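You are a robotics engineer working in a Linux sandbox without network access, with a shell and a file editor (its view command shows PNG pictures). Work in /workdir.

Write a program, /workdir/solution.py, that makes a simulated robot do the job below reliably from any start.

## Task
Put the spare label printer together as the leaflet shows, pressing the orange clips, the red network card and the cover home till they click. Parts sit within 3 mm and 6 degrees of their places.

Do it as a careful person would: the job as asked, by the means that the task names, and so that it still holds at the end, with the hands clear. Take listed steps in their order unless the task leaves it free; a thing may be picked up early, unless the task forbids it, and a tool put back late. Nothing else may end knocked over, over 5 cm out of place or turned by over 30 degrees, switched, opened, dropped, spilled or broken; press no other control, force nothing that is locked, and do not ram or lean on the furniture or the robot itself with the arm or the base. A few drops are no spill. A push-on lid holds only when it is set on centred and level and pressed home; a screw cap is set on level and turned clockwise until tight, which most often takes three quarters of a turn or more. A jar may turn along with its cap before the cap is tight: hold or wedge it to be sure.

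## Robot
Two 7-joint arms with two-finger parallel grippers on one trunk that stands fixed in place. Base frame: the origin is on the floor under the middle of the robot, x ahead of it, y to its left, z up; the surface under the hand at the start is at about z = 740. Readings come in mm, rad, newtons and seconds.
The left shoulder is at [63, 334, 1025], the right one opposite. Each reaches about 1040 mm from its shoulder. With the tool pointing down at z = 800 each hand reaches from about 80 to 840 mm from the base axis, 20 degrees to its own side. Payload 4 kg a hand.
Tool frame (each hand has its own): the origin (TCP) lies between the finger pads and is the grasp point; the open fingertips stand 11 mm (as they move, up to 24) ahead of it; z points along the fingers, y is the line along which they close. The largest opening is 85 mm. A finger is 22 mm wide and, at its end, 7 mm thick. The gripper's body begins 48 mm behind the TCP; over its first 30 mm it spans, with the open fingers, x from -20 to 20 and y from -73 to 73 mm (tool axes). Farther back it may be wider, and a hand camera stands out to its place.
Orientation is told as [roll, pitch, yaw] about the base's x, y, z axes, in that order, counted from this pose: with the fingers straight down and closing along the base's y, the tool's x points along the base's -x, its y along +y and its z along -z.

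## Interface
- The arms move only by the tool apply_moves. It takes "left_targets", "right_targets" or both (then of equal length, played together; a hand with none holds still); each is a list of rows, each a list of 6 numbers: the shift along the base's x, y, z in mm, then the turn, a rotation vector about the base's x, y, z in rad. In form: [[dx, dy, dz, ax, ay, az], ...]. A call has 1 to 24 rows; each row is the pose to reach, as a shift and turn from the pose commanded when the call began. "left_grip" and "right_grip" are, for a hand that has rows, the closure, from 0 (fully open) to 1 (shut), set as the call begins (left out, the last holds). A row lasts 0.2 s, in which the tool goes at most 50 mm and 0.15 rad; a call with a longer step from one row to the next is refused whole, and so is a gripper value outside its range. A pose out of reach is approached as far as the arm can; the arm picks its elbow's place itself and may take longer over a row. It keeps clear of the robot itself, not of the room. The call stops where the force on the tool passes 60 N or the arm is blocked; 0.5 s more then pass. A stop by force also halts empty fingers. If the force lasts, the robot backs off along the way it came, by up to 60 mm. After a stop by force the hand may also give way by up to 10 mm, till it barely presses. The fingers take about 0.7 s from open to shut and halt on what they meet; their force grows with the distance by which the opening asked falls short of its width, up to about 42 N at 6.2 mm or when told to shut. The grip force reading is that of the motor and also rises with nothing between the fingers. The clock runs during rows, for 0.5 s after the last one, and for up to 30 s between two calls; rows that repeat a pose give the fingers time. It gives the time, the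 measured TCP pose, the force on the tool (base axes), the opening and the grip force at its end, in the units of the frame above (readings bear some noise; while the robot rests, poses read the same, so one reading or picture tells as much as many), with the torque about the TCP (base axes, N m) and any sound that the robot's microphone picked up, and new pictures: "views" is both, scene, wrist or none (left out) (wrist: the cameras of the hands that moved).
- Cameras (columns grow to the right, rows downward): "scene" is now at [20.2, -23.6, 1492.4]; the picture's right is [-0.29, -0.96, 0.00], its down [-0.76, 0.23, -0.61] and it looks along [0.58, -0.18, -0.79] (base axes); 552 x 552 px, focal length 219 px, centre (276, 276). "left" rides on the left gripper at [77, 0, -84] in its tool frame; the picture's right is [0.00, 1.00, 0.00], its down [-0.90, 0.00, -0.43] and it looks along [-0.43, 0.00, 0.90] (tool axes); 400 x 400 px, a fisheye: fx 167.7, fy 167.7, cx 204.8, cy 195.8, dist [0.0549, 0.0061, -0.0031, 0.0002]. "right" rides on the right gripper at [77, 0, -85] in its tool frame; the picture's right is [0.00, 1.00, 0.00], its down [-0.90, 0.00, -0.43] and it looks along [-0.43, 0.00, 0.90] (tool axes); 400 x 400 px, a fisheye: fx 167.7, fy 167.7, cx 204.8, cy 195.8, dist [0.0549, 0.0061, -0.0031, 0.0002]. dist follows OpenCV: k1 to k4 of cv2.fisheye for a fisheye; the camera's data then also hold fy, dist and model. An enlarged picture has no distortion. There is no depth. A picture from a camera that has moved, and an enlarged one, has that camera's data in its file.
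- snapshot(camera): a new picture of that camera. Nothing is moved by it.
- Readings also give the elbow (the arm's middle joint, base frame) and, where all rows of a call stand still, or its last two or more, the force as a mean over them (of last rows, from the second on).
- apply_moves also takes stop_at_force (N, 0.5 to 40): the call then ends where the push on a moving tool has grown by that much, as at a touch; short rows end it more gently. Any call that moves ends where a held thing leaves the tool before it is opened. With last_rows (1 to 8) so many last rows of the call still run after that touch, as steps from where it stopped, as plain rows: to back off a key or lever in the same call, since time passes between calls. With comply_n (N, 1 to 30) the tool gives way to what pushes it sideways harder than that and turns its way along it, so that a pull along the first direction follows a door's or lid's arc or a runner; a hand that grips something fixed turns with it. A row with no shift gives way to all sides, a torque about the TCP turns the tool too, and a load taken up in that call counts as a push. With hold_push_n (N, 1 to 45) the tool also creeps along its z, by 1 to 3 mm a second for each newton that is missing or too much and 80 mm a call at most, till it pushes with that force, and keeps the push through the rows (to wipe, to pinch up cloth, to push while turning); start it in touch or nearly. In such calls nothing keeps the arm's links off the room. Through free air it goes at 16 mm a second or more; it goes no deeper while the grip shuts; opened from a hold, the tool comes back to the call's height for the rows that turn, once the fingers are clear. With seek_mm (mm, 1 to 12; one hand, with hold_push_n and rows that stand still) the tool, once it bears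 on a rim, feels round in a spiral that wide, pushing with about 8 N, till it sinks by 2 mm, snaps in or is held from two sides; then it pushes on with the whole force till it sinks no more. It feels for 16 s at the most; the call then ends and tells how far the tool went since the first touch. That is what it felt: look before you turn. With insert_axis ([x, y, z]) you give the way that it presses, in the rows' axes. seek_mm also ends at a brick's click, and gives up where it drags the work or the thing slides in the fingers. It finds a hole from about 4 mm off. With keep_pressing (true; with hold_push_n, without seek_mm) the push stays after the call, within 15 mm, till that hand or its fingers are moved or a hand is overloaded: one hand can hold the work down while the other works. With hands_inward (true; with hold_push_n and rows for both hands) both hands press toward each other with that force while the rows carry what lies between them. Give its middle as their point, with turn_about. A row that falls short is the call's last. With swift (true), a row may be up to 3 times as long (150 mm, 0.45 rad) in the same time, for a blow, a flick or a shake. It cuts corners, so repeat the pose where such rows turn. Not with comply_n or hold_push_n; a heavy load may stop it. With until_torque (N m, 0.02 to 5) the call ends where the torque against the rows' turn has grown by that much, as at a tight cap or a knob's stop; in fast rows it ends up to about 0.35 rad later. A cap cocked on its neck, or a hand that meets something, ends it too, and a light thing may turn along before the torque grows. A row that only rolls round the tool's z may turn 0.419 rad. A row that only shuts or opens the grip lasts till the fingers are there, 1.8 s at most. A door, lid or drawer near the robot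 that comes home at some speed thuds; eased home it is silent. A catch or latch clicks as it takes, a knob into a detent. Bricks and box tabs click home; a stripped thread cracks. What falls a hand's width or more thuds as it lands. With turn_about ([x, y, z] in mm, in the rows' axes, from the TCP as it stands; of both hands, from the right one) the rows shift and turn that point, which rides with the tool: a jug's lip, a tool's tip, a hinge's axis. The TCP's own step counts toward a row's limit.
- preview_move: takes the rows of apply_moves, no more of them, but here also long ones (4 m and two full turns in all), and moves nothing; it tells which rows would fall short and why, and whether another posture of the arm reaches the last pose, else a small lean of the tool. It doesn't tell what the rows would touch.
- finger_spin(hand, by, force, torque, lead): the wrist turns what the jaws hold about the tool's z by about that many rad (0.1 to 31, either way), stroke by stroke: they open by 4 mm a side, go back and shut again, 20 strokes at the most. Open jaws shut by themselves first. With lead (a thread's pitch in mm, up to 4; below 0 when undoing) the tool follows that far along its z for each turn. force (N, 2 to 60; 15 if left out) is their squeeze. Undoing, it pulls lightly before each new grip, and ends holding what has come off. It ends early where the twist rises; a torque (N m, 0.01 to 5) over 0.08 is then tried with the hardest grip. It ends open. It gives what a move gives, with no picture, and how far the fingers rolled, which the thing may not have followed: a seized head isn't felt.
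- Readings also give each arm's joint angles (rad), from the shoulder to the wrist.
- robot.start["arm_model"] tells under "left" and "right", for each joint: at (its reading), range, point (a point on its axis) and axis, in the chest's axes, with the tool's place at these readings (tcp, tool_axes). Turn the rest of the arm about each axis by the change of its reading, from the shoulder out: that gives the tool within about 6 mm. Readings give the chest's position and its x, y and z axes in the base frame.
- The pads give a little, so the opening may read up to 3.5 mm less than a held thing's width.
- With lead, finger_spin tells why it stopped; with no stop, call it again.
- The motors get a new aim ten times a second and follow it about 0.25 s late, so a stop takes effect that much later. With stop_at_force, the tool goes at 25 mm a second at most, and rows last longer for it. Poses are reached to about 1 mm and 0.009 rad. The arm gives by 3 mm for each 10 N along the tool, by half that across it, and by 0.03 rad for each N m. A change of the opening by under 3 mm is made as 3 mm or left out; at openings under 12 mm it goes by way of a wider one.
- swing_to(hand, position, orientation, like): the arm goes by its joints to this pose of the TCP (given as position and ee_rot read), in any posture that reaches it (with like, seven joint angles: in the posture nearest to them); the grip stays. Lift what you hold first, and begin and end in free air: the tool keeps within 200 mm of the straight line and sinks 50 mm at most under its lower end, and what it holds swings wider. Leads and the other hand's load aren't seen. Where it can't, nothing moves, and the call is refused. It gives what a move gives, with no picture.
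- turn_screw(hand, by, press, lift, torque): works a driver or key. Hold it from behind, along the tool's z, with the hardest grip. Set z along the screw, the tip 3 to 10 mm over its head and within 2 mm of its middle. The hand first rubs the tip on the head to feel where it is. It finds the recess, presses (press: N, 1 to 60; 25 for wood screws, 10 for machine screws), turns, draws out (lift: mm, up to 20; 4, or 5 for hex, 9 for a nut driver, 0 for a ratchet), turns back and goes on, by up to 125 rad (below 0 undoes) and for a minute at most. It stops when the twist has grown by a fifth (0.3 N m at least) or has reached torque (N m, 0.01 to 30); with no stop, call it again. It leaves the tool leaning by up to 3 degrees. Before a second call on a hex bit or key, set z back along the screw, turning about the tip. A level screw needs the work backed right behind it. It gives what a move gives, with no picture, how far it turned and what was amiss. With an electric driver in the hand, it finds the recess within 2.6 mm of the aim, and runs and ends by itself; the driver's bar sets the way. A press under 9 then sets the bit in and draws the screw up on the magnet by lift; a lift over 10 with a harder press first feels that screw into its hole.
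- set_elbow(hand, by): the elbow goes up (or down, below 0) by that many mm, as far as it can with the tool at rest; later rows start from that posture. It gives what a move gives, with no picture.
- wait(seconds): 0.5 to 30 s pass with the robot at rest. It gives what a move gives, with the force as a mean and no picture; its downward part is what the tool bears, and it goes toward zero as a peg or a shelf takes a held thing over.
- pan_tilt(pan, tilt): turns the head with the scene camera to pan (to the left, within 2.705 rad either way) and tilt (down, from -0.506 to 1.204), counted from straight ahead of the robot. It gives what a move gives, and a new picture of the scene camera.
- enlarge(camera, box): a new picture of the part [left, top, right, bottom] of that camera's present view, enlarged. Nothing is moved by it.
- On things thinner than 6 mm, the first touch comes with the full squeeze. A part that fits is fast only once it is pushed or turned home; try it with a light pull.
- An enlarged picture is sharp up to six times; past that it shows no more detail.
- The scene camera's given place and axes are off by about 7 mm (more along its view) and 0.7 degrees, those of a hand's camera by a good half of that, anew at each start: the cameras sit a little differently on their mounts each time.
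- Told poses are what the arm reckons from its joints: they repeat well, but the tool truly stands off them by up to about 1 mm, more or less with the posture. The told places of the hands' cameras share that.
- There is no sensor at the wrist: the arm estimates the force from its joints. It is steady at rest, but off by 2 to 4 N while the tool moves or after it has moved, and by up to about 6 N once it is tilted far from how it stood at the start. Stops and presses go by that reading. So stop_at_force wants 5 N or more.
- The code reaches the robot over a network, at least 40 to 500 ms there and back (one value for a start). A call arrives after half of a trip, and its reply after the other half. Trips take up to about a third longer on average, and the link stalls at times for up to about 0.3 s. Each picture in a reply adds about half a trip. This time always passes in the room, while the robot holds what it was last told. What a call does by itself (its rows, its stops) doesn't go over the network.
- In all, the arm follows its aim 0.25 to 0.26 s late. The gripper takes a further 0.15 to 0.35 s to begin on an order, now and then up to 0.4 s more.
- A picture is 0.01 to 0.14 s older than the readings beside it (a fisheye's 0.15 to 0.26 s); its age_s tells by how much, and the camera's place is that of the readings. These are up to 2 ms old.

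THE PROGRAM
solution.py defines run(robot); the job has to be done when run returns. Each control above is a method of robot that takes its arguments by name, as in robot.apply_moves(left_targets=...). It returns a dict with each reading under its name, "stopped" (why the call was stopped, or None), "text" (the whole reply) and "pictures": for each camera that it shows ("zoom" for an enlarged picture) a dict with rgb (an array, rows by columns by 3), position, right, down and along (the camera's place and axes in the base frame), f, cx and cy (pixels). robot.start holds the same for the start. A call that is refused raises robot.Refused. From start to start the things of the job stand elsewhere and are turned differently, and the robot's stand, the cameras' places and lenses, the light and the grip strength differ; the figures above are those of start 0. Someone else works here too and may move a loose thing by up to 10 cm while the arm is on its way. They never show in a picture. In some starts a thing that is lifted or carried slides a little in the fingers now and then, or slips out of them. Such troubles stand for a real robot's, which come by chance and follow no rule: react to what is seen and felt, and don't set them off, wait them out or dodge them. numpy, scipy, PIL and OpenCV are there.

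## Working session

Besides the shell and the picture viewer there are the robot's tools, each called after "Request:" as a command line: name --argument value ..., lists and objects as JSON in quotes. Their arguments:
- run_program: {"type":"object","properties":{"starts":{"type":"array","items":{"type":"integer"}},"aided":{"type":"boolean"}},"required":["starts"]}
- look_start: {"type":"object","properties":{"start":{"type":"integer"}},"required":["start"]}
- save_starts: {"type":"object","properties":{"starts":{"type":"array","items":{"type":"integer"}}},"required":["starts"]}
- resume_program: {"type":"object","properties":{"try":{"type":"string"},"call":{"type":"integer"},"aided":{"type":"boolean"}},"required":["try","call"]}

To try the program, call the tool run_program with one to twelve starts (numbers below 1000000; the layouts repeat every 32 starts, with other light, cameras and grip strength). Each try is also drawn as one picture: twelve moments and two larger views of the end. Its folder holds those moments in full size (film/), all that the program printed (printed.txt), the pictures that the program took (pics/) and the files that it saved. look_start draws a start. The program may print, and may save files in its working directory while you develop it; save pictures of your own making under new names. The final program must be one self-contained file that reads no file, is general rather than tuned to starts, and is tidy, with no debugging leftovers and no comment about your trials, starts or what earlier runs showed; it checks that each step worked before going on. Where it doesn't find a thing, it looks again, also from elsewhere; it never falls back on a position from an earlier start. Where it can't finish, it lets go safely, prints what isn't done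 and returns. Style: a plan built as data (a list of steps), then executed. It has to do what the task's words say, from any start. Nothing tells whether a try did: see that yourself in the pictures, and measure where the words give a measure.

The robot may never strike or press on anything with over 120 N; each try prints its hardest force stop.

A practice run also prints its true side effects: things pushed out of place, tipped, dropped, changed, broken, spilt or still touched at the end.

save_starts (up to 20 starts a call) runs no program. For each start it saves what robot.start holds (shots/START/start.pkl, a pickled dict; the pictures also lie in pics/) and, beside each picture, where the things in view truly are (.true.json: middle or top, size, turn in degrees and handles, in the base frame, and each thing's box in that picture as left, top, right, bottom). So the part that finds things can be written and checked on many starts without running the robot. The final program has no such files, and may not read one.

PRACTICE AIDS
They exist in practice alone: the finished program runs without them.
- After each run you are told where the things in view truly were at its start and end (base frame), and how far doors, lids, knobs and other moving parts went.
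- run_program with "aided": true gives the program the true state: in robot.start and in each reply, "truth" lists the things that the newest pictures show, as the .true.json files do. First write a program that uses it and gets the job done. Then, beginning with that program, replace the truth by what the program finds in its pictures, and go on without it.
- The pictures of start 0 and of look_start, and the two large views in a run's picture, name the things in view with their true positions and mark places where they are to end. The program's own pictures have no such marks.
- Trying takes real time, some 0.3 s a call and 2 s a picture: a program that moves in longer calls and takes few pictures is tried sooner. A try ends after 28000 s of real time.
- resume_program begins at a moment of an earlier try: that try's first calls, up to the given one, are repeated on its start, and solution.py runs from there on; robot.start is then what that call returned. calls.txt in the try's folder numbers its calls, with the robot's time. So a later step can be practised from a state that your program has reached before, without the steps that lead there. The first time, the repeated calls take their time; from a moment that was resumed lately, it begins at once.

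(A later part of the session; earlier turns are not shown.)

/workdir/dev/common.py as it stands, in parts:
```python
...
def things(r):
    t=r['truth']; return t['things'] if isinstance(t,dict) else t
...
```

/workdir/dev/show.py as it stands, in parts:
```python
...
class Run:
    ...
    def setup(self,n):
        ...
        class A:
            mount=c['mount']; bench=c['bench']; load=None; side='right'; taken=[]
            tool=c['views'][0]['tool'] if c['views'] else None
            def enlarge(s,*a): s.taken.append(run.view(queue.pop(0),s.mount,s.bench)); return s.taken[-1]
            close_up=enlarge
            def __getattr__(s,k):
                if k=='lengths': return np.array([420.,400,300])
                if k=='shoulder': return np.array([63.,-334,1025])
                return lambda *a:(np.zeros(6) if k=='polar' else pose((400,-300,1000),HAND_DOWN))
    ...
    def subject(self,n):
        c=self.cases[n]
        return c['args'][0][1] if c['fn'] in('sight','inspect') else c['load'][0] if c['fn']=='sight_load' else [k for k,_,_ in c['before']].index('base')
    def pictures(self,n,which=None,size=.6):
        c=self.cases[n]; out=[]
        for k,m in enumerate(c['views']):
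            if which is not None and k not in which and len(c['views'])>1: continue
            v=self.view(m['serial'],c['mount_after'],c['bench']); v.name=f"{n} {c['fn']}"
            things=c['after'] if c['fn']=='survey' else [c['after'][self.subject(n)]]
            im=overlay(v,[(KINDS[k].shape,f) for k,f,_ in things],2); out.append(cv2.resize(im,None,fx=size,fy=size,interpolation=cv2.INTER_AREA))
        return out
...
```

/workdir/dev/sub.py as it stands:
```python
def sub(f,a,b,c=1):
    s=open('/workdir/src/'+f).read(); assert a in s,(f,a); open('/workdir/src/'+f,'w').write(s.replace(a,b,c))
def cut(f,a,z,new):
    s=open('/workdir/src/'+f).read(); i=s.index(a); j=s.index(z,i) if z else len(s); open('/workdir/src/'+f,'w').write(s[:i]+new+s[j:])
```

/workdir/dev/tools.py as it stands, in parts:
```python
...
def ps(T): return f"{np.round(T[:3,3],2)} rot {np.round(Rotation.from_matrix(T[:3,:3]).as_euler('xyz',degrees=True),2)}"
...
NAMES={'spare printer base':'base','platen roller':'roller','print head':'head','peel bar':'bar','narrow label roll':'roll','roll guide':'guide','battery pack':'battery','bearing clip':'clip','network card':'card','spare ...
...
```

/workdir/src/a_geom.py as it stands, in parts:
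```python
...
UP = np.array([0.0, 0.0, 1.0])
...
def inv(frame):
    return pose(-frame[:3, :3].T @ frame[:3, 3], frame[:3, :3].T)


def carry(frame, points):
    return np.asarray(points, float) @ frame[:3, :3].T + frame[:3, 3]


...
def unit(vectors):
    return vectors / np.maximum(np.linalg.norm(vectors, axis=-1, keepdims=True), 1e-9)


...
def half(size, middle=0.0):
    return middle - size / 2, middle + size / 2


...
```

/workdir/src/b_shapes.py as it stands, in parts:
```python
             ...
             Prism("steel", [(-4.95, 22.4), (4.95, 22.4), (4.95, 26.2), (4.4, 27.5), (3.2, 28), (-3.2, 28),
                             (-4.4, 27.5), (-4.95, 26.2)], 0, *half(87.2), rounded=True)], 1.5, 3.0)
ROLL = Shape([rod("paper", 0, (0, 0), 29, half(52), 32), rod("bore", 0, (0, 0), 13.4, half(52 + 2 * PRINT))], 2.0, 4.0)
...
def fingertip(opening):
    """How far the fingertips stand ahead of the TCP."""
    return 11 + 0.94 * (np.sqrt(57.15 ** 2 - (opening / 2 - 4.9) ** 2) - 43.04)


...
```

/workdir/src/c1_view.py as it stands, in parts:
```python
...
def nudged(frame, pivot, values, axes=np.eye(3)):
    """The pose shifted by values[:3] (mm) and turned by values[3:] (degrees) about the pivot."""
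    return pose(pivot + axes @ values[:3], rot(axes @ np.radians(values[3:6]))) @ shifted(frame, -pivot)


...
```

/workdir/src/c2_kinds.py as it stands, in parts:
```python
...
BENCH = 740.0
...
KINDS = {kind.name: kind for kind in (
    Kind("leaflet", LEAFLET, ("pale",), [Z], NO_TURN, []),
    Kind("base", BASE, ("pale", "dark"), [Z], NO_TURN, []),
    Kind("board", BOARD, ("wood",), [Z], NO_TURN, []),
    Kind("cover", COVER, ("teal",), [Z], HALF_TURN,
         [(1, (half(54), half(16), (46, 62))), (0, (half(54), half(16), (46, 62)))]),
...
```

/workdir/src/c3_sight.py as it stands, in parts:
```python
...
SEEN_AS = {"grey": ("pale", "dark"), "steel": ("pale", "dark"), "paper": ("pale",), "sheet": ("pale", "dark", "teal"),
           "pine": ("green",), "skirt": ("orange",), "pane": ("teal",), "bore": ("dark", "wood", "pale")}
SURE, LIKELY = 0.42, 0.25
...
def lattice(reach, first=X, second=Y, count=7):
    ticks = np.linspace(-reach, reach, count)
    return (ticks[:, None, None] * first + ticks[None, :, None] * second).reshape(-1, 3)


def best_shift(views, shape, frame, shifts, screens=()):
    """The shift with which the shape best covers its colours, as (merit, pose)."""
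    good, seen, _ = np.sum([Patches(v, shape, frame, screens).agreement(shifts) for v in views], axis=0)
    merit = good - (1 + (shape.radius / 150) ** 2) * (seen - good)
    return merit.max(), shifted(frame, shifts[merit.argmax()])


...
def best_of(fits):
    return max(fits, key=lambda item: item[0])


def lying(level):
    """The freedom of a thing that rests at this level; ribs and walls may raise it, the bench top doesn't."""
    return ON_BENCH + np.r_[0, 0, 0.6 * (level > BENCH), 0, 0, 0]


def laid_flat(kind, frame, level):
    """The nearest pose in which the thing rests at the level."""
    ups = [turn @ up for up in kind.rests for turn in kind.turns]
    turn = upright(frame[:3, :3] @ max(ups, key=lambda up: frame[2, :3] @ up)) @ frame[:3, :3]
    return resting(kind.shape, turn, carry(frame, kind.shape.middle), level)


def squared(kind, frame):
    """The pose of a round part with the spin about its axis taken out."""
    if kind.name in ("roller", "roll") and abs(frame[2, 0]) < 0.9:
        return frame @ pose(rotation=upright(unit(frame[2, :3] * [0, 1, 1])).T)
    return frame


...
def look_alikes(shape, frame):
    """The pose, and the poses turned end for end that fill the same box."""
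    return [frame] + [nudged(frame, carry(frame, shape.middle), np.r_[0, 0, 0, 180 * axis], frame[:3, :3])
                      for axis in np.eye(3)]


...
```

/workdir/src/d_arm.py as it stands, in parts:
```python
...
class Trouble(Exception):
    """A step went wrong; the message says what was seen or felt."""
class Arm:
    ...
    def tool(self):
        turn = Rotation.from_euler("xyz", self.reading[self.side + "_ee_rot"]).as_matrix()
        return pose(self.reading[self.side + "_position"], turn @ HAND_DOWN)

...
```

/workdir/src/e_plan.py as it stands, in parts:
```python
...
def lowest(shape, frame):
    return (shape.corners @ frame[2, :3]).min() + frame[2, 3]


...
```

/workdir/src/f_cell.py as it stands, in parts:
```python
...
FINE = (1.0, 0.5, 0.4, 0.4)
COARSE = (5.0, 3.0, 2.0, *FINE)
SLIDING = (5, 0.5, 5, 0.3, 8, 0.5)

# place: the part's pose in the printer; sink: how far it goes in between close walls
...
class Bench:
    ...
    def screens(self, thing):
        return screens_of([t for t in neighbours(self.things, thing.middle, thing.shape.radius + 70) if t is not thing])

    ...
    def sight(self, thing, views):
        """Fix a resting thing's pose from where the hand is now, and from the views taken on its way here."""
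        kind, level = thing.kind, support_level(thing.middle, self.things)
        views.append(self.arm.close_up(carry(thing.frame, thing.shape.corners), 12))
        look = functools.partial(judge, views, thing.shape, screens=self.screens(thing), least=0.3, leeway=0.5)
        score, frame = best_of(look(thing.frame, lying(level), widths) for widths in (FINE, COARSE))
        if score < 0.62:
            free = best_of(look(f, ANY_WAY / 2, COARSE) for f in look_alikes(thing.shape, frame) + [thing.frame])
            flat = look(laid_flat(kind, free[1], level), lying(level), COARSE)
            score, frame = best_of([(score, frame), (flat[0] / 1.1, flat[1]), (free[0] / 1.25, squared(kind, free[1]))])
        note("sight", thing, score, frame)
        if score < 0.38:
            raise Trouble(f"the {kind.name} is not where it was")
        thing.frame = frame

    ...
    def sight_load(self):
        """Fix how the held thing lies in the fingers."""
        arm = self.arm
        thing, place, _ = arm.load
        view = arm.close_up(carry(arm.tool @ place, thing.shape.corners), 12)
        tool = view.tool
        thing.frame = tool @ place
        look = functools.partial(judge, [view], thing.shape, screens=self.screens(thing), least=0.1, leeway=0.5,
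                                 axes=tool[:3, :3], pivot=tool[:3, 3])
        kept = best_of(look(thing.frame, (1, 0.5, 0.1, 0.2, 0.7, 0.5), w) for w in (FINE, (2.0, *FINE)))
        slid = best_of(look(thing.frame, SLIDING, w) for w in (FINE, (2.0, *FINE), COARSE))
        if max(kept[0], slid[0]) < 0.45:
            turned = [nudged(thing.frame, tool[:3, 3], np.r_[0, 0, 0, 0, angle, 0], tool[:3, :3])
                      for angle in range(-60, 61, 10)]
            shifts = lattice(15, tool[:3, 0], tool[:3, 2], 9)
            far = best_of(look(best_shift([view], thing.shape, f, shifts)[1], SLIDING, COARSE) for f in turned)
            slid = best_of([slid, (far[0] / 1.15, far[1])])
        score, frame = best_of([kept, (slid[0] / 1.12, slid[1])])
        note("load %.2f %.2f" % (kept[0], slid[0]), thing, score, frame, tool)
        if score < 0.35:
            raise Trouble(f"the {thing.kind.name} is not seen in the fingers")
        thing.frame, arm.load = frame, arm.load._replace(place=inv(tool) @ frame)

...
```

View /workdir/runs/019_start0/film.png

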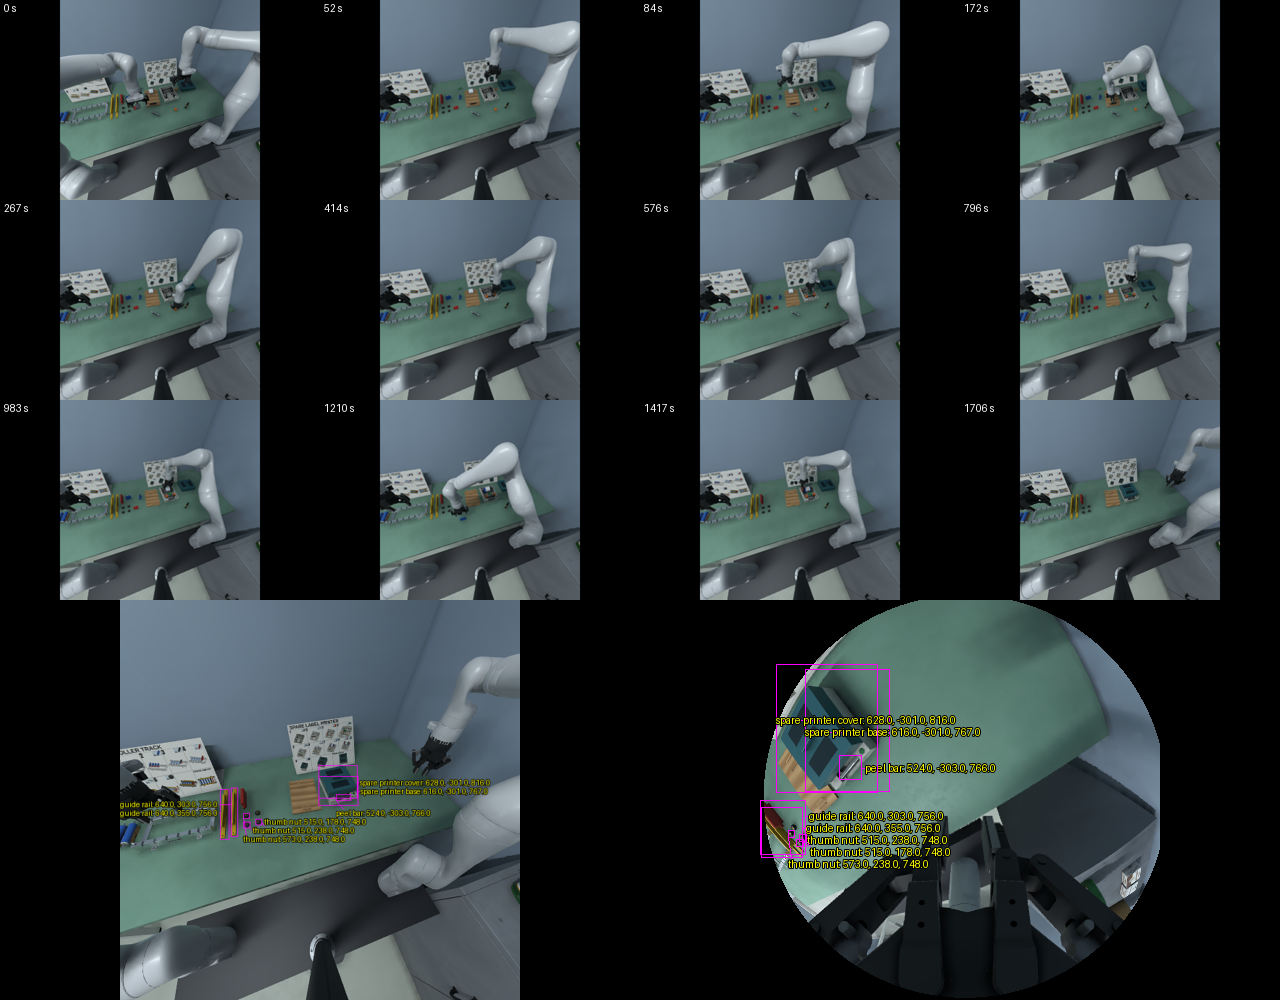

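```bash
cd /workdir; export OMP_NUM_THREADS=1 OPENBLAS_NUM_THREADS=1; cat >> dev/tools.py <<'E'
def true_near(truth,kind,middle):
    c=[t for t in truth or [] if NAMES.get(t['name'],t['name'])==kind]
    if not c: return None
    return min(c,key=lambda t:np.linalg.norm(np.subtract(t['centre'],middle)))
E
cat > /tmp/inhand.py <<'E'
__name__='x'
exec(open('/workdir/dev/show.py').read())
for name in sys.argv[1:]:
  r=Run(name); line=''; last=None
  print(name,ps(r.cases[1]['mount_after']))
  for n,c in r.cases.items():
    if c['fn'] not in('sight','sight_load') or not c['views']: continue
    k,f,_=c['after'][r.subject(n)]; m=c['views'][-1]; mid=carry(f,KINDS[k].shape.middle); t=true_near(m['truth'],k,mid)
    if t is None: continue
    if c['fn']=='sight':
        if last=='sight_load': print(line)
        line=f"{n} {k}: err {np.round((mid-t['centre'])@m['tool'][:3,:3],1)} |"
    else:
        line+=f" true {np.round(carry(inv(m['tool']),t['centre']),1)[[0,2]]} e {np.round((mid-t['centre'])@m['tool'][:3,:3],1)[[0,2]]}"
    last=c['fn']
  print(line); print(t)
  c=r.cases[max(r.cases)]; print([t for t in c['views'][0]['truth'] if 'printer' in t['name']])
E
python3 /tmp/inhand.py 019_start0 019_start2 | sed 's/  */ /g'
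```

```text
019_start0 [-0. -0.43 2.82] rot [0.06 0.31 0.04]
3 roller: err [-0.5 0.1 0.1] | true [ 0.1 21.2] e [ 0.1 -0. ] true [ 0.5 20.5] e [-0.5 0.7] true [ 0.3 20.5] e [-0.3 0.7]
11 clip: err [ 1.1 0.3 -0.5] | true [ 0.5 23.1] e [-1.2 2.2] true [-0.6 22.8] e [-0.5 2.5] true [ 0.3 23.1] e [-1.1 2.2] true [ 0.2 23.1] e [-1.1 2.2] true [ 0.3 22.9] e [-1.3 2.4]
23 clip: err [ 0.4 0. -0.4] | true [-0.4 25.7] e [ 1.1 -0.2] true [ 0.5 25.6] e [ 0.2 -0.1] true [ 0.1 25.1] e [0.6 0.4]
31 head: err [-0.2 0.5 0.2] | true [-0.6 24.8] e [-0.2 1.9] true [ 0.3 25.1] e [-0.8 1.6]
35 head: err [ 0.5 -0.1 0.3] | true [-0.9 24. ] e [ 0.6 -0.4] true [-1. 23.6] e [0.7 0. ] true [-0.8 23.6] e [0.5 0.1]
44 bar: err [-0.8 0.6 9. ] | true [ 1. 16.4] e [0.2 1.2] true [ 1.5 15.8] e [-0.1 1.8]
50 bar: err [0.1 0.7 0. ] | true [-0.4 26.1] e [ 0.6 -0.3] true [-0.2 25.9] e [ 0.5 -0.1] true [ 0.1 26.2] e [ 0.3 -0.4]
58 roll: err [0.8 0.1 0.1] | true [-0.4 20.5] e [ 0.2 -0.8] true [-1. 20.3] e [ 0.7 -0.6] true [-0.8 19.6] e [0.4 0.2]
66 guide: err [-0.1 -0.3 0. ] | true [-3.7 21.3] e [-0.4 1. ] true [-3.7 22. ] e [-0.5 0.3] true [-3. 21.3] e [-1.2 1. ]
74 guide: err [-1. -0.2 0.6] | true [1.8 2.2] e [-1. 0.1] true [1. 2.2] e [0.1 0.2]
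78 guide: err [0.5 0. 0. ] | true [-2.7 20.7] e [0.3 0.1] true [-3.2 20.9] e [0.6 0. ] true [-3.3 20.9] e [0.8 0. ]
86 card: err [ 0.6 -0.6 -0.4] | true [ 2.8 24.7] e [ 1.1 -1. ] true [ 3.4 24.8] e [-1.1 1.3]
90 card: err [ 0.2 -0.8 0.2] | true [ 4.3 26.3] e [-1.2 2.7] true [ 4.5 26.6] e [-1.4 2.3] true [ 4.4 27.2] e [-1.4 1.7] true [ 4.4 26.3] e [-1.6 2.6] true [ 4. 27.2] e [-0.8 1.7]
102 battery: err [0.1 0.2 0.4] | true [-0.2 25.7] e [0.6 0.2] true [ 0.3 25.6] e [0. 0.3] true [ 0.2 26.3] e [ 0. -0.4]
110 cover: err [ 0.5 0.5 -0.1] | true [-0.8 43.5] e [-0. 1.3] true [-0.1 42.9] e [-0.6 1.8] true [-0.6 42.8] e [-0.1 1.8] true [-0.6 42.8] e [-0. 1.8]
{'name': 'spare printer cover', 'centre': [629.0, -301.0, 829.0], 'size': [168.0, 183.0, 63.0], 'yaw': 91.0, 'tilt': 0, 'foot_top_z': [797.0, 861.0]}
[{'name': 'spare printer base', 'centre': [616.0, -301.0, 767.0], 'size': [168.0, 208.0, 55.0], 'yaw': -89.0, 'tilt': 0, 'foot_top_z': [740.0, 795.0]}, {'name': 'spare printer cover', 'centre': [628.0, -301.0, 816.0], 'size': [168.0, 183.0, 63.0], 'yaw': 91.0, 'tilt': 0, 'foot_top_z': [784.0, 847.0]}]
019_start2 [-3.17 -3.73 9.35] rot [ 0.12 0.24 -0.38]
3 roller: err [0.1 0.4 0.1] | true [-0.5 20.6] e [-0.3 0.9] true [-1. 21.2] e [0. 0.3] true [ 0. 20.6] e [-1. 0.9]
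11 clip: err [ 1.1 -0.8 -0.5] | true [-0.4 21.5] e [-1.2 2.7] true [-0.2 21.4] e [-1.4 2.8] true [-0.9 21.2] e [-0.5 3. ]
19 clip: err [ 0.5 0.6 -0.4] | true [-0.3 20.7] e [-1. 2.3] true [ 0.8 21. ] e [-1.4 2. ] true [ 0.3 21.4] e [-1. 1.6]
27 head: err [0.6 0.4 0.3] | true [-1.1 23.3] e [0.8 0. ] true [-1.1 23.5] e [0.2 1.6] true [-0.9 23.5] e [-0.1 1.6]
35 bar: err [ 1.2 1.7 -0. ] | true [-1.5 26.1] e [ 1.2 -0.4] true [-0.5 26.4] e [ 0.1 -0.7] true [-0.8 25.6] e [0.4 0.1]
43 roll: err [1.4 0.8 0. ] | true [-0.7 19.6] e [1.3 0.1] true [-0.6 19.8] e [ 1.4 -0.1] true [-0.4 19.6] e [1.1 0.2]
51 guide: err [-0.2 0.3 -0. ] | true [ 3.9 22.8] e [ 0. -0.8] true [ 3.9 22.7] e [ 0.3 -0.6] true [ 3.8 22.3] e [ 0.3 -0.2]
59 guide: err [1.4 0.6 0.8] | true [-2.9 -0.3] e [ 2.4 -0.3] true [-0.7 0.2] e [-0. -0.7]
63 guide: err [-0.4 -0.1 -0. ] | true [ 4.1 22.2] e [-0.2 -0.7] true [ 4.3 22.6] e [-0.5 -1.1] true [ 4.1 22.3] e [-0.1 -0.7]
71 card: err [0.8 0.8 0.2] | true [-5.3 20.6] e [0.2 1.6] true [-4.5 20.6] e [-0.3 1.7]
75 card: err [ 1.1 0.4 -0. ] | true [-0.4 22.1] e [-0.1 2.2] true [-0.6 22.9] e [-0.2 1.4]
79 card: err [-1.2 -0.8 0.6] | true [ 4.8 24.1] e [-0.7 0.1] true [ 2.7 25.8] e [ 1.4 -1.7]
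83 card: err [ 1.2 -0.5 0.1] | true [-4.4 26.2] e [0.6 0.6] true [-3.8 27.2] e [-1. 1.8] true [-4.9 31.3] e [-0.3 3. ]
91 battery: err [ 0.8 -0.5 0.4] | true [-1.2 25. ] e [1.6 0.4] true [-0.5 25.3] e [0.9 0.1] true [-0.4 25.7] e [ 1. -0.3]
99 cover: err [ 0.5 0.8 -0.1] | true [-0.2 43.5] e [0.3 1.1] true [-0.7 43.9] e [0.8 0.7] true [-1.1 42.8] e [1. 1.8] true [-1. 45.6] e [0.9 1.6]
{'name': 'spare printer cover', 'centre': [615.0, -287.0, 825.0], 'size': [168.0, 183.0, 63.0], 'yaw': 89.0, 'tilt': 0, 'foot_top_z': [793.0, 857.0]}
[{'name': 'spare printer base', 'centre': [603.0, -287.0, 767.0], 'size': [168.0, 208.0, 55.0], 'yaw': -91.0, 'tilt': 0, 'foot_top_z': [740.0, 795.0]}, {'name': 'spare printer cover', 'centre': [615.0, -287.0, 816.0], 'size': [168.0, 183.0, 63.0], 'yaw': 89.0, 'tilt': 0, 'foot_top_z': [784.0, 847.0]}]
```

```bash
cd /workdir; cat dev/basefit.py | cut -c1-220; cat dev/partfit.py | cut -c1-200 | head -45
```

```text
exec(open('/workdir/dev/tools.py').read())
def frame4(c,x0,x1,y0,y1,z0,z1,t):
    return [box(c,(x0,x0+t),(y0,y1),(z0,z1)),box(c,(x1-t,x1),(y0,y1),(z0,z1)),box(c,(x0+t,x1-t),(y0,y0+t),(z0,z1)),box(c,(x0+t,x1-t),(y1-t,y1),(z0,z1))]
def build(P):
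    globals().update(P)
    L=[box('grey',(-84,84),(-104,104),(0.6,fz))]
    L+=[box('grey',(-wi,wi),(wy,104),(fz,wz)),box('grey',(-lx1,lx1),(ly0,ly1),(wz,lz))]
    L+=[box('grey',(-sx0,sx0),(-104,fy),(fz,fwz))]
    for s in(-1,1):
        X=lambda a,b:tuple(sorted((s*a,s*b)))
        L+=[box('grey',X(wi,84),(by,104),(fz,wz)),box('grey',X(lx0,lx1),(lyf,ly0),(wz,lz)),box('grey',X(bx,84),(-104,by),(fz,bz))]
        L+=[box('grey',X(sx0,bx),(-104,sy0),(fz,sz)),box('grey',X(sx0,bx),(sy1,sy2),(fz,sz))]
        fx=X(fl0,fl1) if s<0 else X(fr0,fr1)
        L+=[box('dark',fx,(f0,f1),(fz,fh)),box('dark',fx,(f2,f3),(fz,fh)),box('dark',fx,(f1,f2),(fz,fs))]
        L+=[rod('dark',2,(s*px,py),pr,(fz,ph)),rod('steel',2,(s*px,py),pr2,(ph,ph2),8)]
        L+=frame4('dark',*X(g0,g1),gy0,gy1,fz,gz,gt)
    L+=frame4('dark',-c1,-c0,cy0,cy1,fz,cz,ct)+frame4('dark',b0,b1,by0,by1,fz,bh,bt)
    L+=[rod('dark',0,(r0,rz),rr,(-g0,g0)),rod('dark',0,(r1,rz),rr,(-g0,g0))]
    L+=[rod('green',2,(bux,buy),bur,(bz,buz),24),rod('yellow',0,(ny,nz),nr,(nx0,nx1)),box('dark',(-wi,nx0),(my0,my1),(fz,mz))]
    return L
P=dict(fz=8,wi=78,wy=98,wz=50,lx0=78.5,lx1=81,ly0=98.5,ly1=101,lz=55,sx0=36,fy=-98,fwz=26,by=-79,bx=45,bz=52,sy0=-97,sy1=-86,sy2=-79,sz=38,
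 fl0=40,fl1=52,fr0=40,fr1=52,f0=-65,f1=-58,f2=-51,f3=-44,fh=52,fs=33,px=33,py=-20,pr=5.5,ph=48,pr2=2.5,ph2=58,
 g0=25,g1=49,gy0=16,gy1=84,gz=28,gt=3,c0=52,c1=72,cy0=28,cy1=72,cz=38,ct=3,b0=50,b1=75,by0=21,by1=79,bh=44,bt=3,r0=30,r1=70,rz=25,rr=5,
 bux=65,buy=-92,bur=7,buz=54,ny=-37.5,nz=39,nr=6,nx0=-67,nx1=-61,my0=-44,my1=-31,mz=45)
if __name__=='__main__':
    import pickle
    s1=dict(views=[loadv(f) for f in sorted(glob.glob('runs/006_start11/b?_[0-3].png'))],F=pose([602.27,-320.89,740],rot_z(-90.11)),M=pose([-2.02,1.69,-7.99],rot(np.radians([-0.11,-0.04,0.04]))))
    V=[loadv(f) for f in sorted(glob.glob('runs/008_start12/c*.png'))]
    S=Shape(build(P))
    F,M,s=fit_mount([v for v in V if v.name.endswith('_a')],S,pose([513,-357,740],rot_z(-1)),np.eye(4),(4,3,2,1,1));print(ps(F),ps(M),s)
    s2=dict(views=V,F=F,M=M)
    P=refine_params(build,P,list(P),[s1,s2],widths=(1.5,1.5,1,0.6,0.4))
    pickle.dump((P,{v.name:v.mount for s in(s1,s2) for v in s['views']},s1['F'],s2['F']),open('dev/base.pkl','wb'))
    S=Shape(build(P),1.0)
    print([v.name for v in V])
    grid([overlay(v,[(S,s2['F'])],1) for v in V[1:21]],5)
exec(open('/workdir/dev/tools.py').read())
D='runs/007_start14/'
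def views(n): return [loadv(f) for f in sorted(glob.glob(D+n+'[0-3][01].png'))]
def B(fn):
    def build(P):
        globals().update(P); return fn()
    return build
card=B(lambda:[box('red',half(cl),half(cw),(0,ch)),box('yellow',(s0,s1),half(sw),(ch,ch+.05))])
batt=B(lambda:[box('dark',half(w),half(l),(0,z0)),box('yellow',half(w),half(l),(z0,z1)),box('dark',half(w),half(l),(z1,h))])
clip=B(lambda:[box('orange',half(w),half(l),(0,h))])
bar=B(lambda:[box('dark',half(l),half(w),(0,z0)),box('steel',half(l),half(w),(z0,h))])
guide=B(lambda:[box('blue',(-8,8),half(l),(0,fz)),Prism('blue',[(-l/2,fz),(l/2,fz),(l/2,sz),(ty,h),(-ty,h),(-l/2,sz)],0,-8,px)])
head=B(lambda:[box('steel',half(l),(y1,25),(0,t)),box('steel',half(l2),(-25,y1),(0,t2)),box('green',half(gl),(g0,g1),(t,h)),box('pine',half(dl),(d0,d1),(t2,t2+.05))]+[rod('dark',2,(s*hx,hy),hr,(t,t+.0
roller=B(lambda:[rod('dark',0,(0,0),r,(d0,d1)),rod('steel',0,(0,0),r2,(g1,d0),10),rod('steel',0,(0,0),r2,(d1,e),10),rod('grey',0,(0,0),gr,(g0,g1))])
roll=B(lambda:[rod('grey',0,(0,0),r,half(w),32),rod('wood',0,(0,0),r2,half(w+.1))])
cover=B(lambda:[box('teal',half(168),half(183),(0,h)),box('teal',half(hl,hx),half(hw,hy),(h,h2)),box('dark',half(wl),(a0,a1),(h,h+.05)),box('dark',half(wl),(b0,b1),(h,h+.05))])
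jobs={'card':(card,dict(cl=52,cw=36,ch=12,s0=17,s1=25,sw=28),pose([358,-183,740],rot_z(96))),
'batt':(batt,dict(w=18,l=50,z0=40,z1=50,h=56),pose([446,-249,740],rot_z(-162))),
'clip':(clip,dict(w=20,l=29,h=17),pose([541,-510,740],rot_z(-149))),
'bar':(bar,dict(l=88,w=10,z0=23,h=28),pose([383,-41,740],rot_z(-26))),
'guide':(guide,dict(l=60,fz=10,sz=40,ty=18,h=54,px=-2),pose([591,72,740],rot_z(-113))),
'head':(head,dict(l=82,y1=8,t=6,l2=60,t2=6,gl=44,g0=-4,g1=12,h=22,dl=56,d0=-22,d1=-10,hx=33,hy=17,hr=3.2),pose([468,67,740],rot_z(125))),
'roller':(roller,dict(r=8,d0=-33,d1=39,r2=3,g0=-62.5,g1=-57,e=62.5,gr=9),pose([541,-138,757],rot_z(8-90))),
'roll':(roll,dict(r=29,w=52,r2=13),pose([715,-117,777],rot_z(8-90))),
'cover':(cover,dict(h=45,h2=63,hl=52,hx=0,hw=14,hy=0,wl=100,a0=-65,a1=-22,b0=22,b1=65),pose([679,-677,740],rot_z(-22))),
}
if __name__=='__main__':
    M=np.eye(4)
    for n in('batt','card'):
        b,P,F=jobs[n]; F,M,s=fit_mount(views(n),Shape(b(P),1),F,M,(4,3,2,1,.5,.4));print(n,ps(F),ps(M),s)
    ims=[]
    for n,(b,P,F) in jobs.items():
        V=views(n);print('==',n)
        for v in V:v.mount=M
        fr=ON_BENCH.copy()
        if n.startswith('roll'):fr[2]=2
        F,s=fit(V,Shape(b(P),1),F,fr)
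        st=dict(views=V,F=F,M=M,fprior=fr if not n.startswith('roll') else fr)
        P=refine_params(b,P,list(P),[st],widths=(2,2,1.5,1,.6,.4,.3),mount_prior=(.01,.001),step=1.0)
        ims+=[overlay(v,[(Shape(b(P),1),st['F'])],1) for v in (V[0],V[-1])]
    grid(ims,5)
```

```bash
cd /workdir; export OMP_NUM_THREADS=1 OPENBLAS_NUM_THREADS=1; python3 dev/show.py 019_start0 49 50 52 109 112 113 114 115 116.0
```

```text
(no output)
```

View /tmp/m.png

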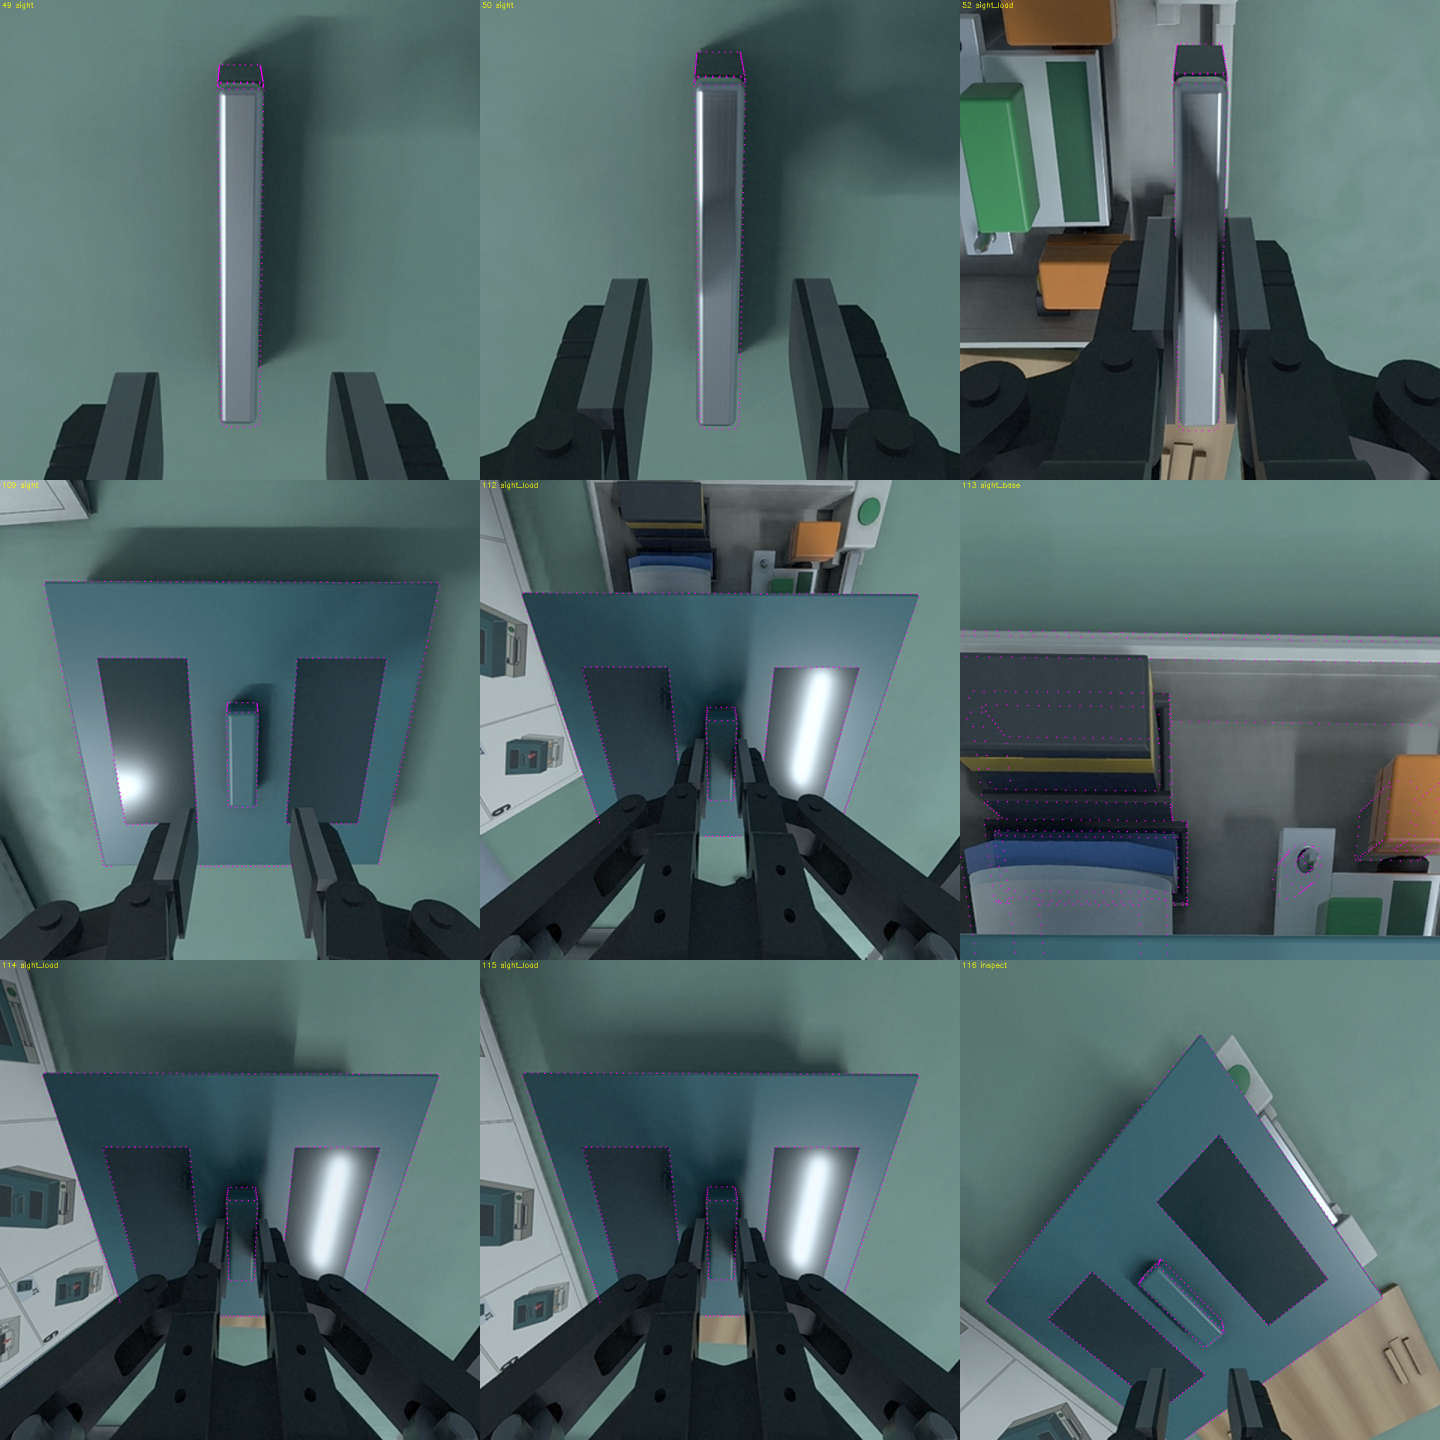

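```bash
cd /workdir; export OMP_NUM_THREADS=1 OPENBLAS_NUM_THREADS=1; python3 - <<'E'
exec(open('dev/sub.py').read())
sub('b_shapes.py','0, *half(87.2), rounded=True)','0, *half(86.4), rounded=True)')
sub('c3_sight.py','"pane": ("teal",)','"pane": ("teal", "dark")')
cut('f_cell.py','        if score < 0.62:','        note("sight"','''        if score < 0.62:
            freedom = (4, 4, 4 if len(views) > 1 else 0.01, 5, 5, 5)
            free = best_of(look(f, freedom, COARSE) for f in look_alikes(thing.shape, frame) + [thing.frame])
            flat = look(laid_flat(kind, free[1], level), lying(level), COARSE)
            possible = lowest(thing.shape, free[1]) > BENCH - 2
            score, frame = best_of([(score, frame), (flat[0] / 1.1, flat[1]),
                                    (possible * free[0] / 1.25, squared(kind, free[1]))])
''')
cut('f_cell.py','        look = functools.partial(judge, [view], thing.shape, screens=self.screens(thing), least=0.1','        if score < 0.35:\n            raise Trouble(f"the {thing.kind.name} is not seen in the fingers','''        closing = tool[:3, 1]
        down = unit(closing * closing[2] - UP + 0.01 * tool[:3, 2])
        axes = np.c_[np.cross(closing, down), closing, down]
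        look = functools.partial(judge, [view], thing.shape, screens=self.screens(thing), least=0.1, leeway=0.5,
                                 axes=axes, pivot=carry(tool, [0, 0, fingertip(arm.opening) - 6]))
        score, frame = kept = best_of(look(thing.frame, STAYING, w) for w in (FINE, (2.0, *FINE)))
        sunk = best_of(look(thing.frame, SINKING, w) for w in (FINE, (2.0, *FINE), COARSE))
        if sunk[0] > 1.15 * score or (sunk[0] > 0.92 * score and (sunk[1] - thing.frame)[:3, 3] @ down > 1.6):
            score, frame = sunk
        slid = best_of(look(f, SLIDING, w) for f in (thing.frame, frame) for w in (FINE, COARSE))
        if max(score, slid[0]) < 0.45:
            turned = [nudged(thing.frame, tool[:3, 3], np.r_[0, 0, 0, 0, angle, 0], axes) for angle in range(-60, 61, 10)]
            shifts = lattice(15, axes[:, 0], down, 9)
            far = best_of(look(best_shift([view], thing.shape, f, shifts)[1], SLIDING, COARSE) for f in turned)
            slid = best_of([slid, (far[0] / 1.15, far[1])])
        if slid[0] > 1.35 * score:
            score, frame = slid
        note("load %.2f %.2f %.2f" % (kept[0], sunk[0], slid[0]), thing, score, frame, tool)
''')
sub('f_cell.py','SLIDING = (5, 0.5, 5, 0.3, 8, 0.5)\n','''# How a held part may have moved: across, between the pads and downward, then its turns about these
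STAYING = (0.5, 0.5, 0.02, 0.1, 0.5, 0.5)
SINKING = (0.02, 0.5, 5, 0.1, 0.5, 0.5)
SLIDING = (5, 0.5, 5, 0.3, 8, 0.5)
''')
E
cat > /tmp/rl.py <<'E'
__name__='x'
exec(open('/workdir/dev/show.py').read())
last=[None]
def note(what,thing,score,*a): last[0]=(what,score)
for name in sys.argv[1:]:
  r=Run(name); line=''; frame=place=None; prev=None
  for n,c in r.cases.items():
    if c['fn'] not in('sight','sight_load') or not c['views']: 
        if c['fn'] in('inspect','survey'): frame=None
        continue
    b,args=r.setup(n); t=b.things[r.subject(n)]; m=c['views'][-1]; k=t.kind.name
    if c['fn']=='sight':
        if prev!='sight': print(line); line=f'{n} {k}:'; frame=None
        if frame is not None: t.frame=frame
    else:
        if prev=='sight':
            old=r.cases[n-1]['after'][r.subject(n)][1]; y=b.arm.load.place[1,3]; place=b.arm.load.place@inv(old)@frame; place[1,3]=y
        b.arm.load=b.arm.load._replace(place=place)
    try: getattr(b,c['fn'])(*args)
    except Trouble as e: line+=' !!'
    frame=t.frame; place=b.arm.load and b.arm.load.place; prev=c['fn']
    tr=true_near(m['truth'],k,t.middle)
    e=np.round((t.middle-tr['centre'])@m['tool'][:3,:3],1) if tr else np.zeros(3)
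    line+=f" {'S' if prev=='sight' else 'L'}{last[0][1]:.2f}({e[0]},{e[2]})"
  print(line)
E
time python3 /tmp/rl.py 019_start0 019_start2
```

```text
Traceback (most recent call last):
  File "/tmp/rl.py", line 19, in <module>
    try: getattr(b,c['fn'])(*args)
         ~~~~~~~~~~~~~~~~~~^^^^^^^
  File "src", line 1408, in sight_load
  File "src", line 279, in fingertip
TypeError: unsupported operand type(s) for /: 'function' and 'int'

real	0m1.613s
user	0m1.281s
sys	0m0.124s
```

```bash
cd /workdir; export OMP_NUM_THREADS=1 OPENBLAS_NUM_THREADS=1; sed -i "s/            tool=c\['views'\]\[0\]\['tool'\] if c\['views'\] else None/            tool=c['views'][0]['tool'] if c['views'] else None; opening=c['views'][0]['opening'] if c['views'] else 85/" dev/show.py; time python3 /tmp/rl.py 019_start0 019_start2
```

```text
2 roller: S0.81(-0.5,0.1) S0.81(-0.5,0.1) L0.73(0.1,-0.0) L0.73(-0.4,0.7) L0.75(-0.3,0.7)
10 clip: S0.84(1.0,-0.4) S0.83(1.1,-0.5) L0.70(0.4,-0.3) L0.72(1.4,-0.0) L0.75(0.5,-0.4) L0.73(0.5,-0.4) L0.76(0.4,-0.2)
22 clip: S0.64(0.3,-0.4) S0.62(0.4,-0.4) L0.60(1.1,-0.3) L0.75(0.2,-0.2) L0.79(0.6,0.3)
30 head: S0.87(-0.2,0.2) S0.89(-0.2,0.2) L0.78(-0.5,2.1) L0.80(-1.1,2.0)
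34 head: S0.79(0.6,0.3) S0.76(0.5,0.3) L0.62(0.6,-0.4) L0.60(0.7,-0.0) L0.64(0.5,-0.0)
42 bar: S0.58(1.4,-0.0) S0.67(1.1,-0.0) S0.67(1.1,-0.0) L0.71(0.9,-0.3) L0.73(0.5,0.3)
49 bar: S0.61(0.4,0.0) S0.62(0.5,0.0) L0.72(1.0,-0.3) L0.77(0.6,-0.1) L0.82(0.3,-0.4)
57 roll: S0.89(0.9,-0.1) S0.91(0.8,0.1) L0.76(0.2,-0.8) L0.72(0.7,-0.6) L0.72(0.4,0.1)
65 guide: S0.80(-0.0,0.0) S0.76(-0.1,0.0) L0.69(0.7,-0.5) L0.67(0.7,-1.2) L0.61(0.2,-0.6)
73 guide: S0.80(-0.9,0.5) S0.79(-1.0,0.6) L0.69(-1.1,0.3) L0.69(-0.0,0.2)
77 guide: S0.77(0.6,0.0) S0.73(0.5,0.0) L0.74(0.3,0.1) L0.80(0.7,-0.1) L0.68(0.9,-0.1)
85 card: S0.81(0.6,-0.4) S0.76(0.6,-0.4) L0.71(1.0,-0.8) L0.60(0.5,-0.9)
89 card: S0.67(0.3,0.2) S0.66(0.2,0.2) L0.62(-0.4,0.4) L0.66(-0.7,0.0) L0.77(-0.7,-0.6) L0.69(-0.9,0.4) L0.76(-0.2,-0.5)
101 battery: S0.74(0.2,0.4) S0.79(0.1,0.4) L0.75(0.6,0.1) L0.77(0.1,0.2) L0.77(0.1,-0.5)
109 cover: S0.65(0.6,-0.1) S0.62(0.5,-0.1) L0.63(0.3,1.2) L0.62(-0.6,1.8) L0.62(-0.1,1.9) L0.63(-0.0,1.9)

2 roller: S0.78(0.3,-0.0) S0.79(0.1,0.1) L0.75(-0.3,0.8) L0.76(0.0,0.3) L0.75(-1.0,0.9)
10 clip: S0.72(1.1,-0.4) S0.67(1.1,-0.5) L0.57(1.1,-0.8) L0.62(0.9,-0.7) L0.61(1.7,-0.6)
18 clip: S0.69(0.2,-0.4) S0.65(0.5,-0.4) L0.56(0.6,-0.2) L0.62(-0.1,-0.6) L0.66(0.3,-1.0)
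26 head: S0.83(0.4,0.3) S0.76(0.6,0.3) L0.64(0.8,-0.0) L0.60(1.0,-0.3) L0.63(0.6,-0.2)
34 bar: S0.52(1.3,-0.0) S0.56(1.4,-0.0) L0.76(1.6,-0.4) L0.76(0.6,-0.7) L0.80(0.9,0.1)
42 roll: S0.89(1.3,-0.0) S0.89(1.4,0.0) L0.82(1.3,0.1) L0.73(1.4,-0.1) L0.78(1.1,0.1)
50 guide: S0.67(-0.2,0.0) S0.70(-0.2,-0.0) L0.84(0.0,-0.9) L0.83(0.3,-0.7) L0.76(0.4,-0.3)
58 guide: S0.82(1.4,0.8) S0.82(1.4,0.8) L0.79(2.5,-0.3) L0.79(0.1,-0.8)
62 guide: S0.70(-0.5,0.0) S0.64(-0.4,-0.0) L0.80(-0.3,-0.7) L0.80(-0.5,-1.1) L0.79(0.1,-0.8)
70 card: S0.83(0.8,0.1) S0.79(0.8,0.2) L0.71(1.5,-0.1) L0.70(0.9,0.1)
74 card: S0.67(1.1,-0.0) S0.63(1.1,-0.0) L0.77(-0.1,2.2) L0.76(-0.1,1.3)
78 card: S0.79(-1.6,0.9) S0.71(-1.2,0.6) L0.66(-0.7,0.0) L0.69(1.5,-1.7)
82 card: S0.69(1.5,0.1) S0.67(1.2,0.1) L0.61(0.6,0.6) L0.69(-0.0,1.1) L0.59(1.0,2.0)
90 battery: S0.61(0.6,0.4) S0.55(0.8,0.4) L0.66(1.7,0.3) L0.71(0.9,0.0) L0.68(1.0,-0.4)
98 cover: S0.67(0.4,-0.1) S0.64(0.5,-0.1) L0.59(0.4,0.2) L0.62(0.8,0.8) L0.62(1.0,1.9) L0.65(0.9,1.6)
real	0m40.138s
user	0m39.047s
sys	0m0.372s
```

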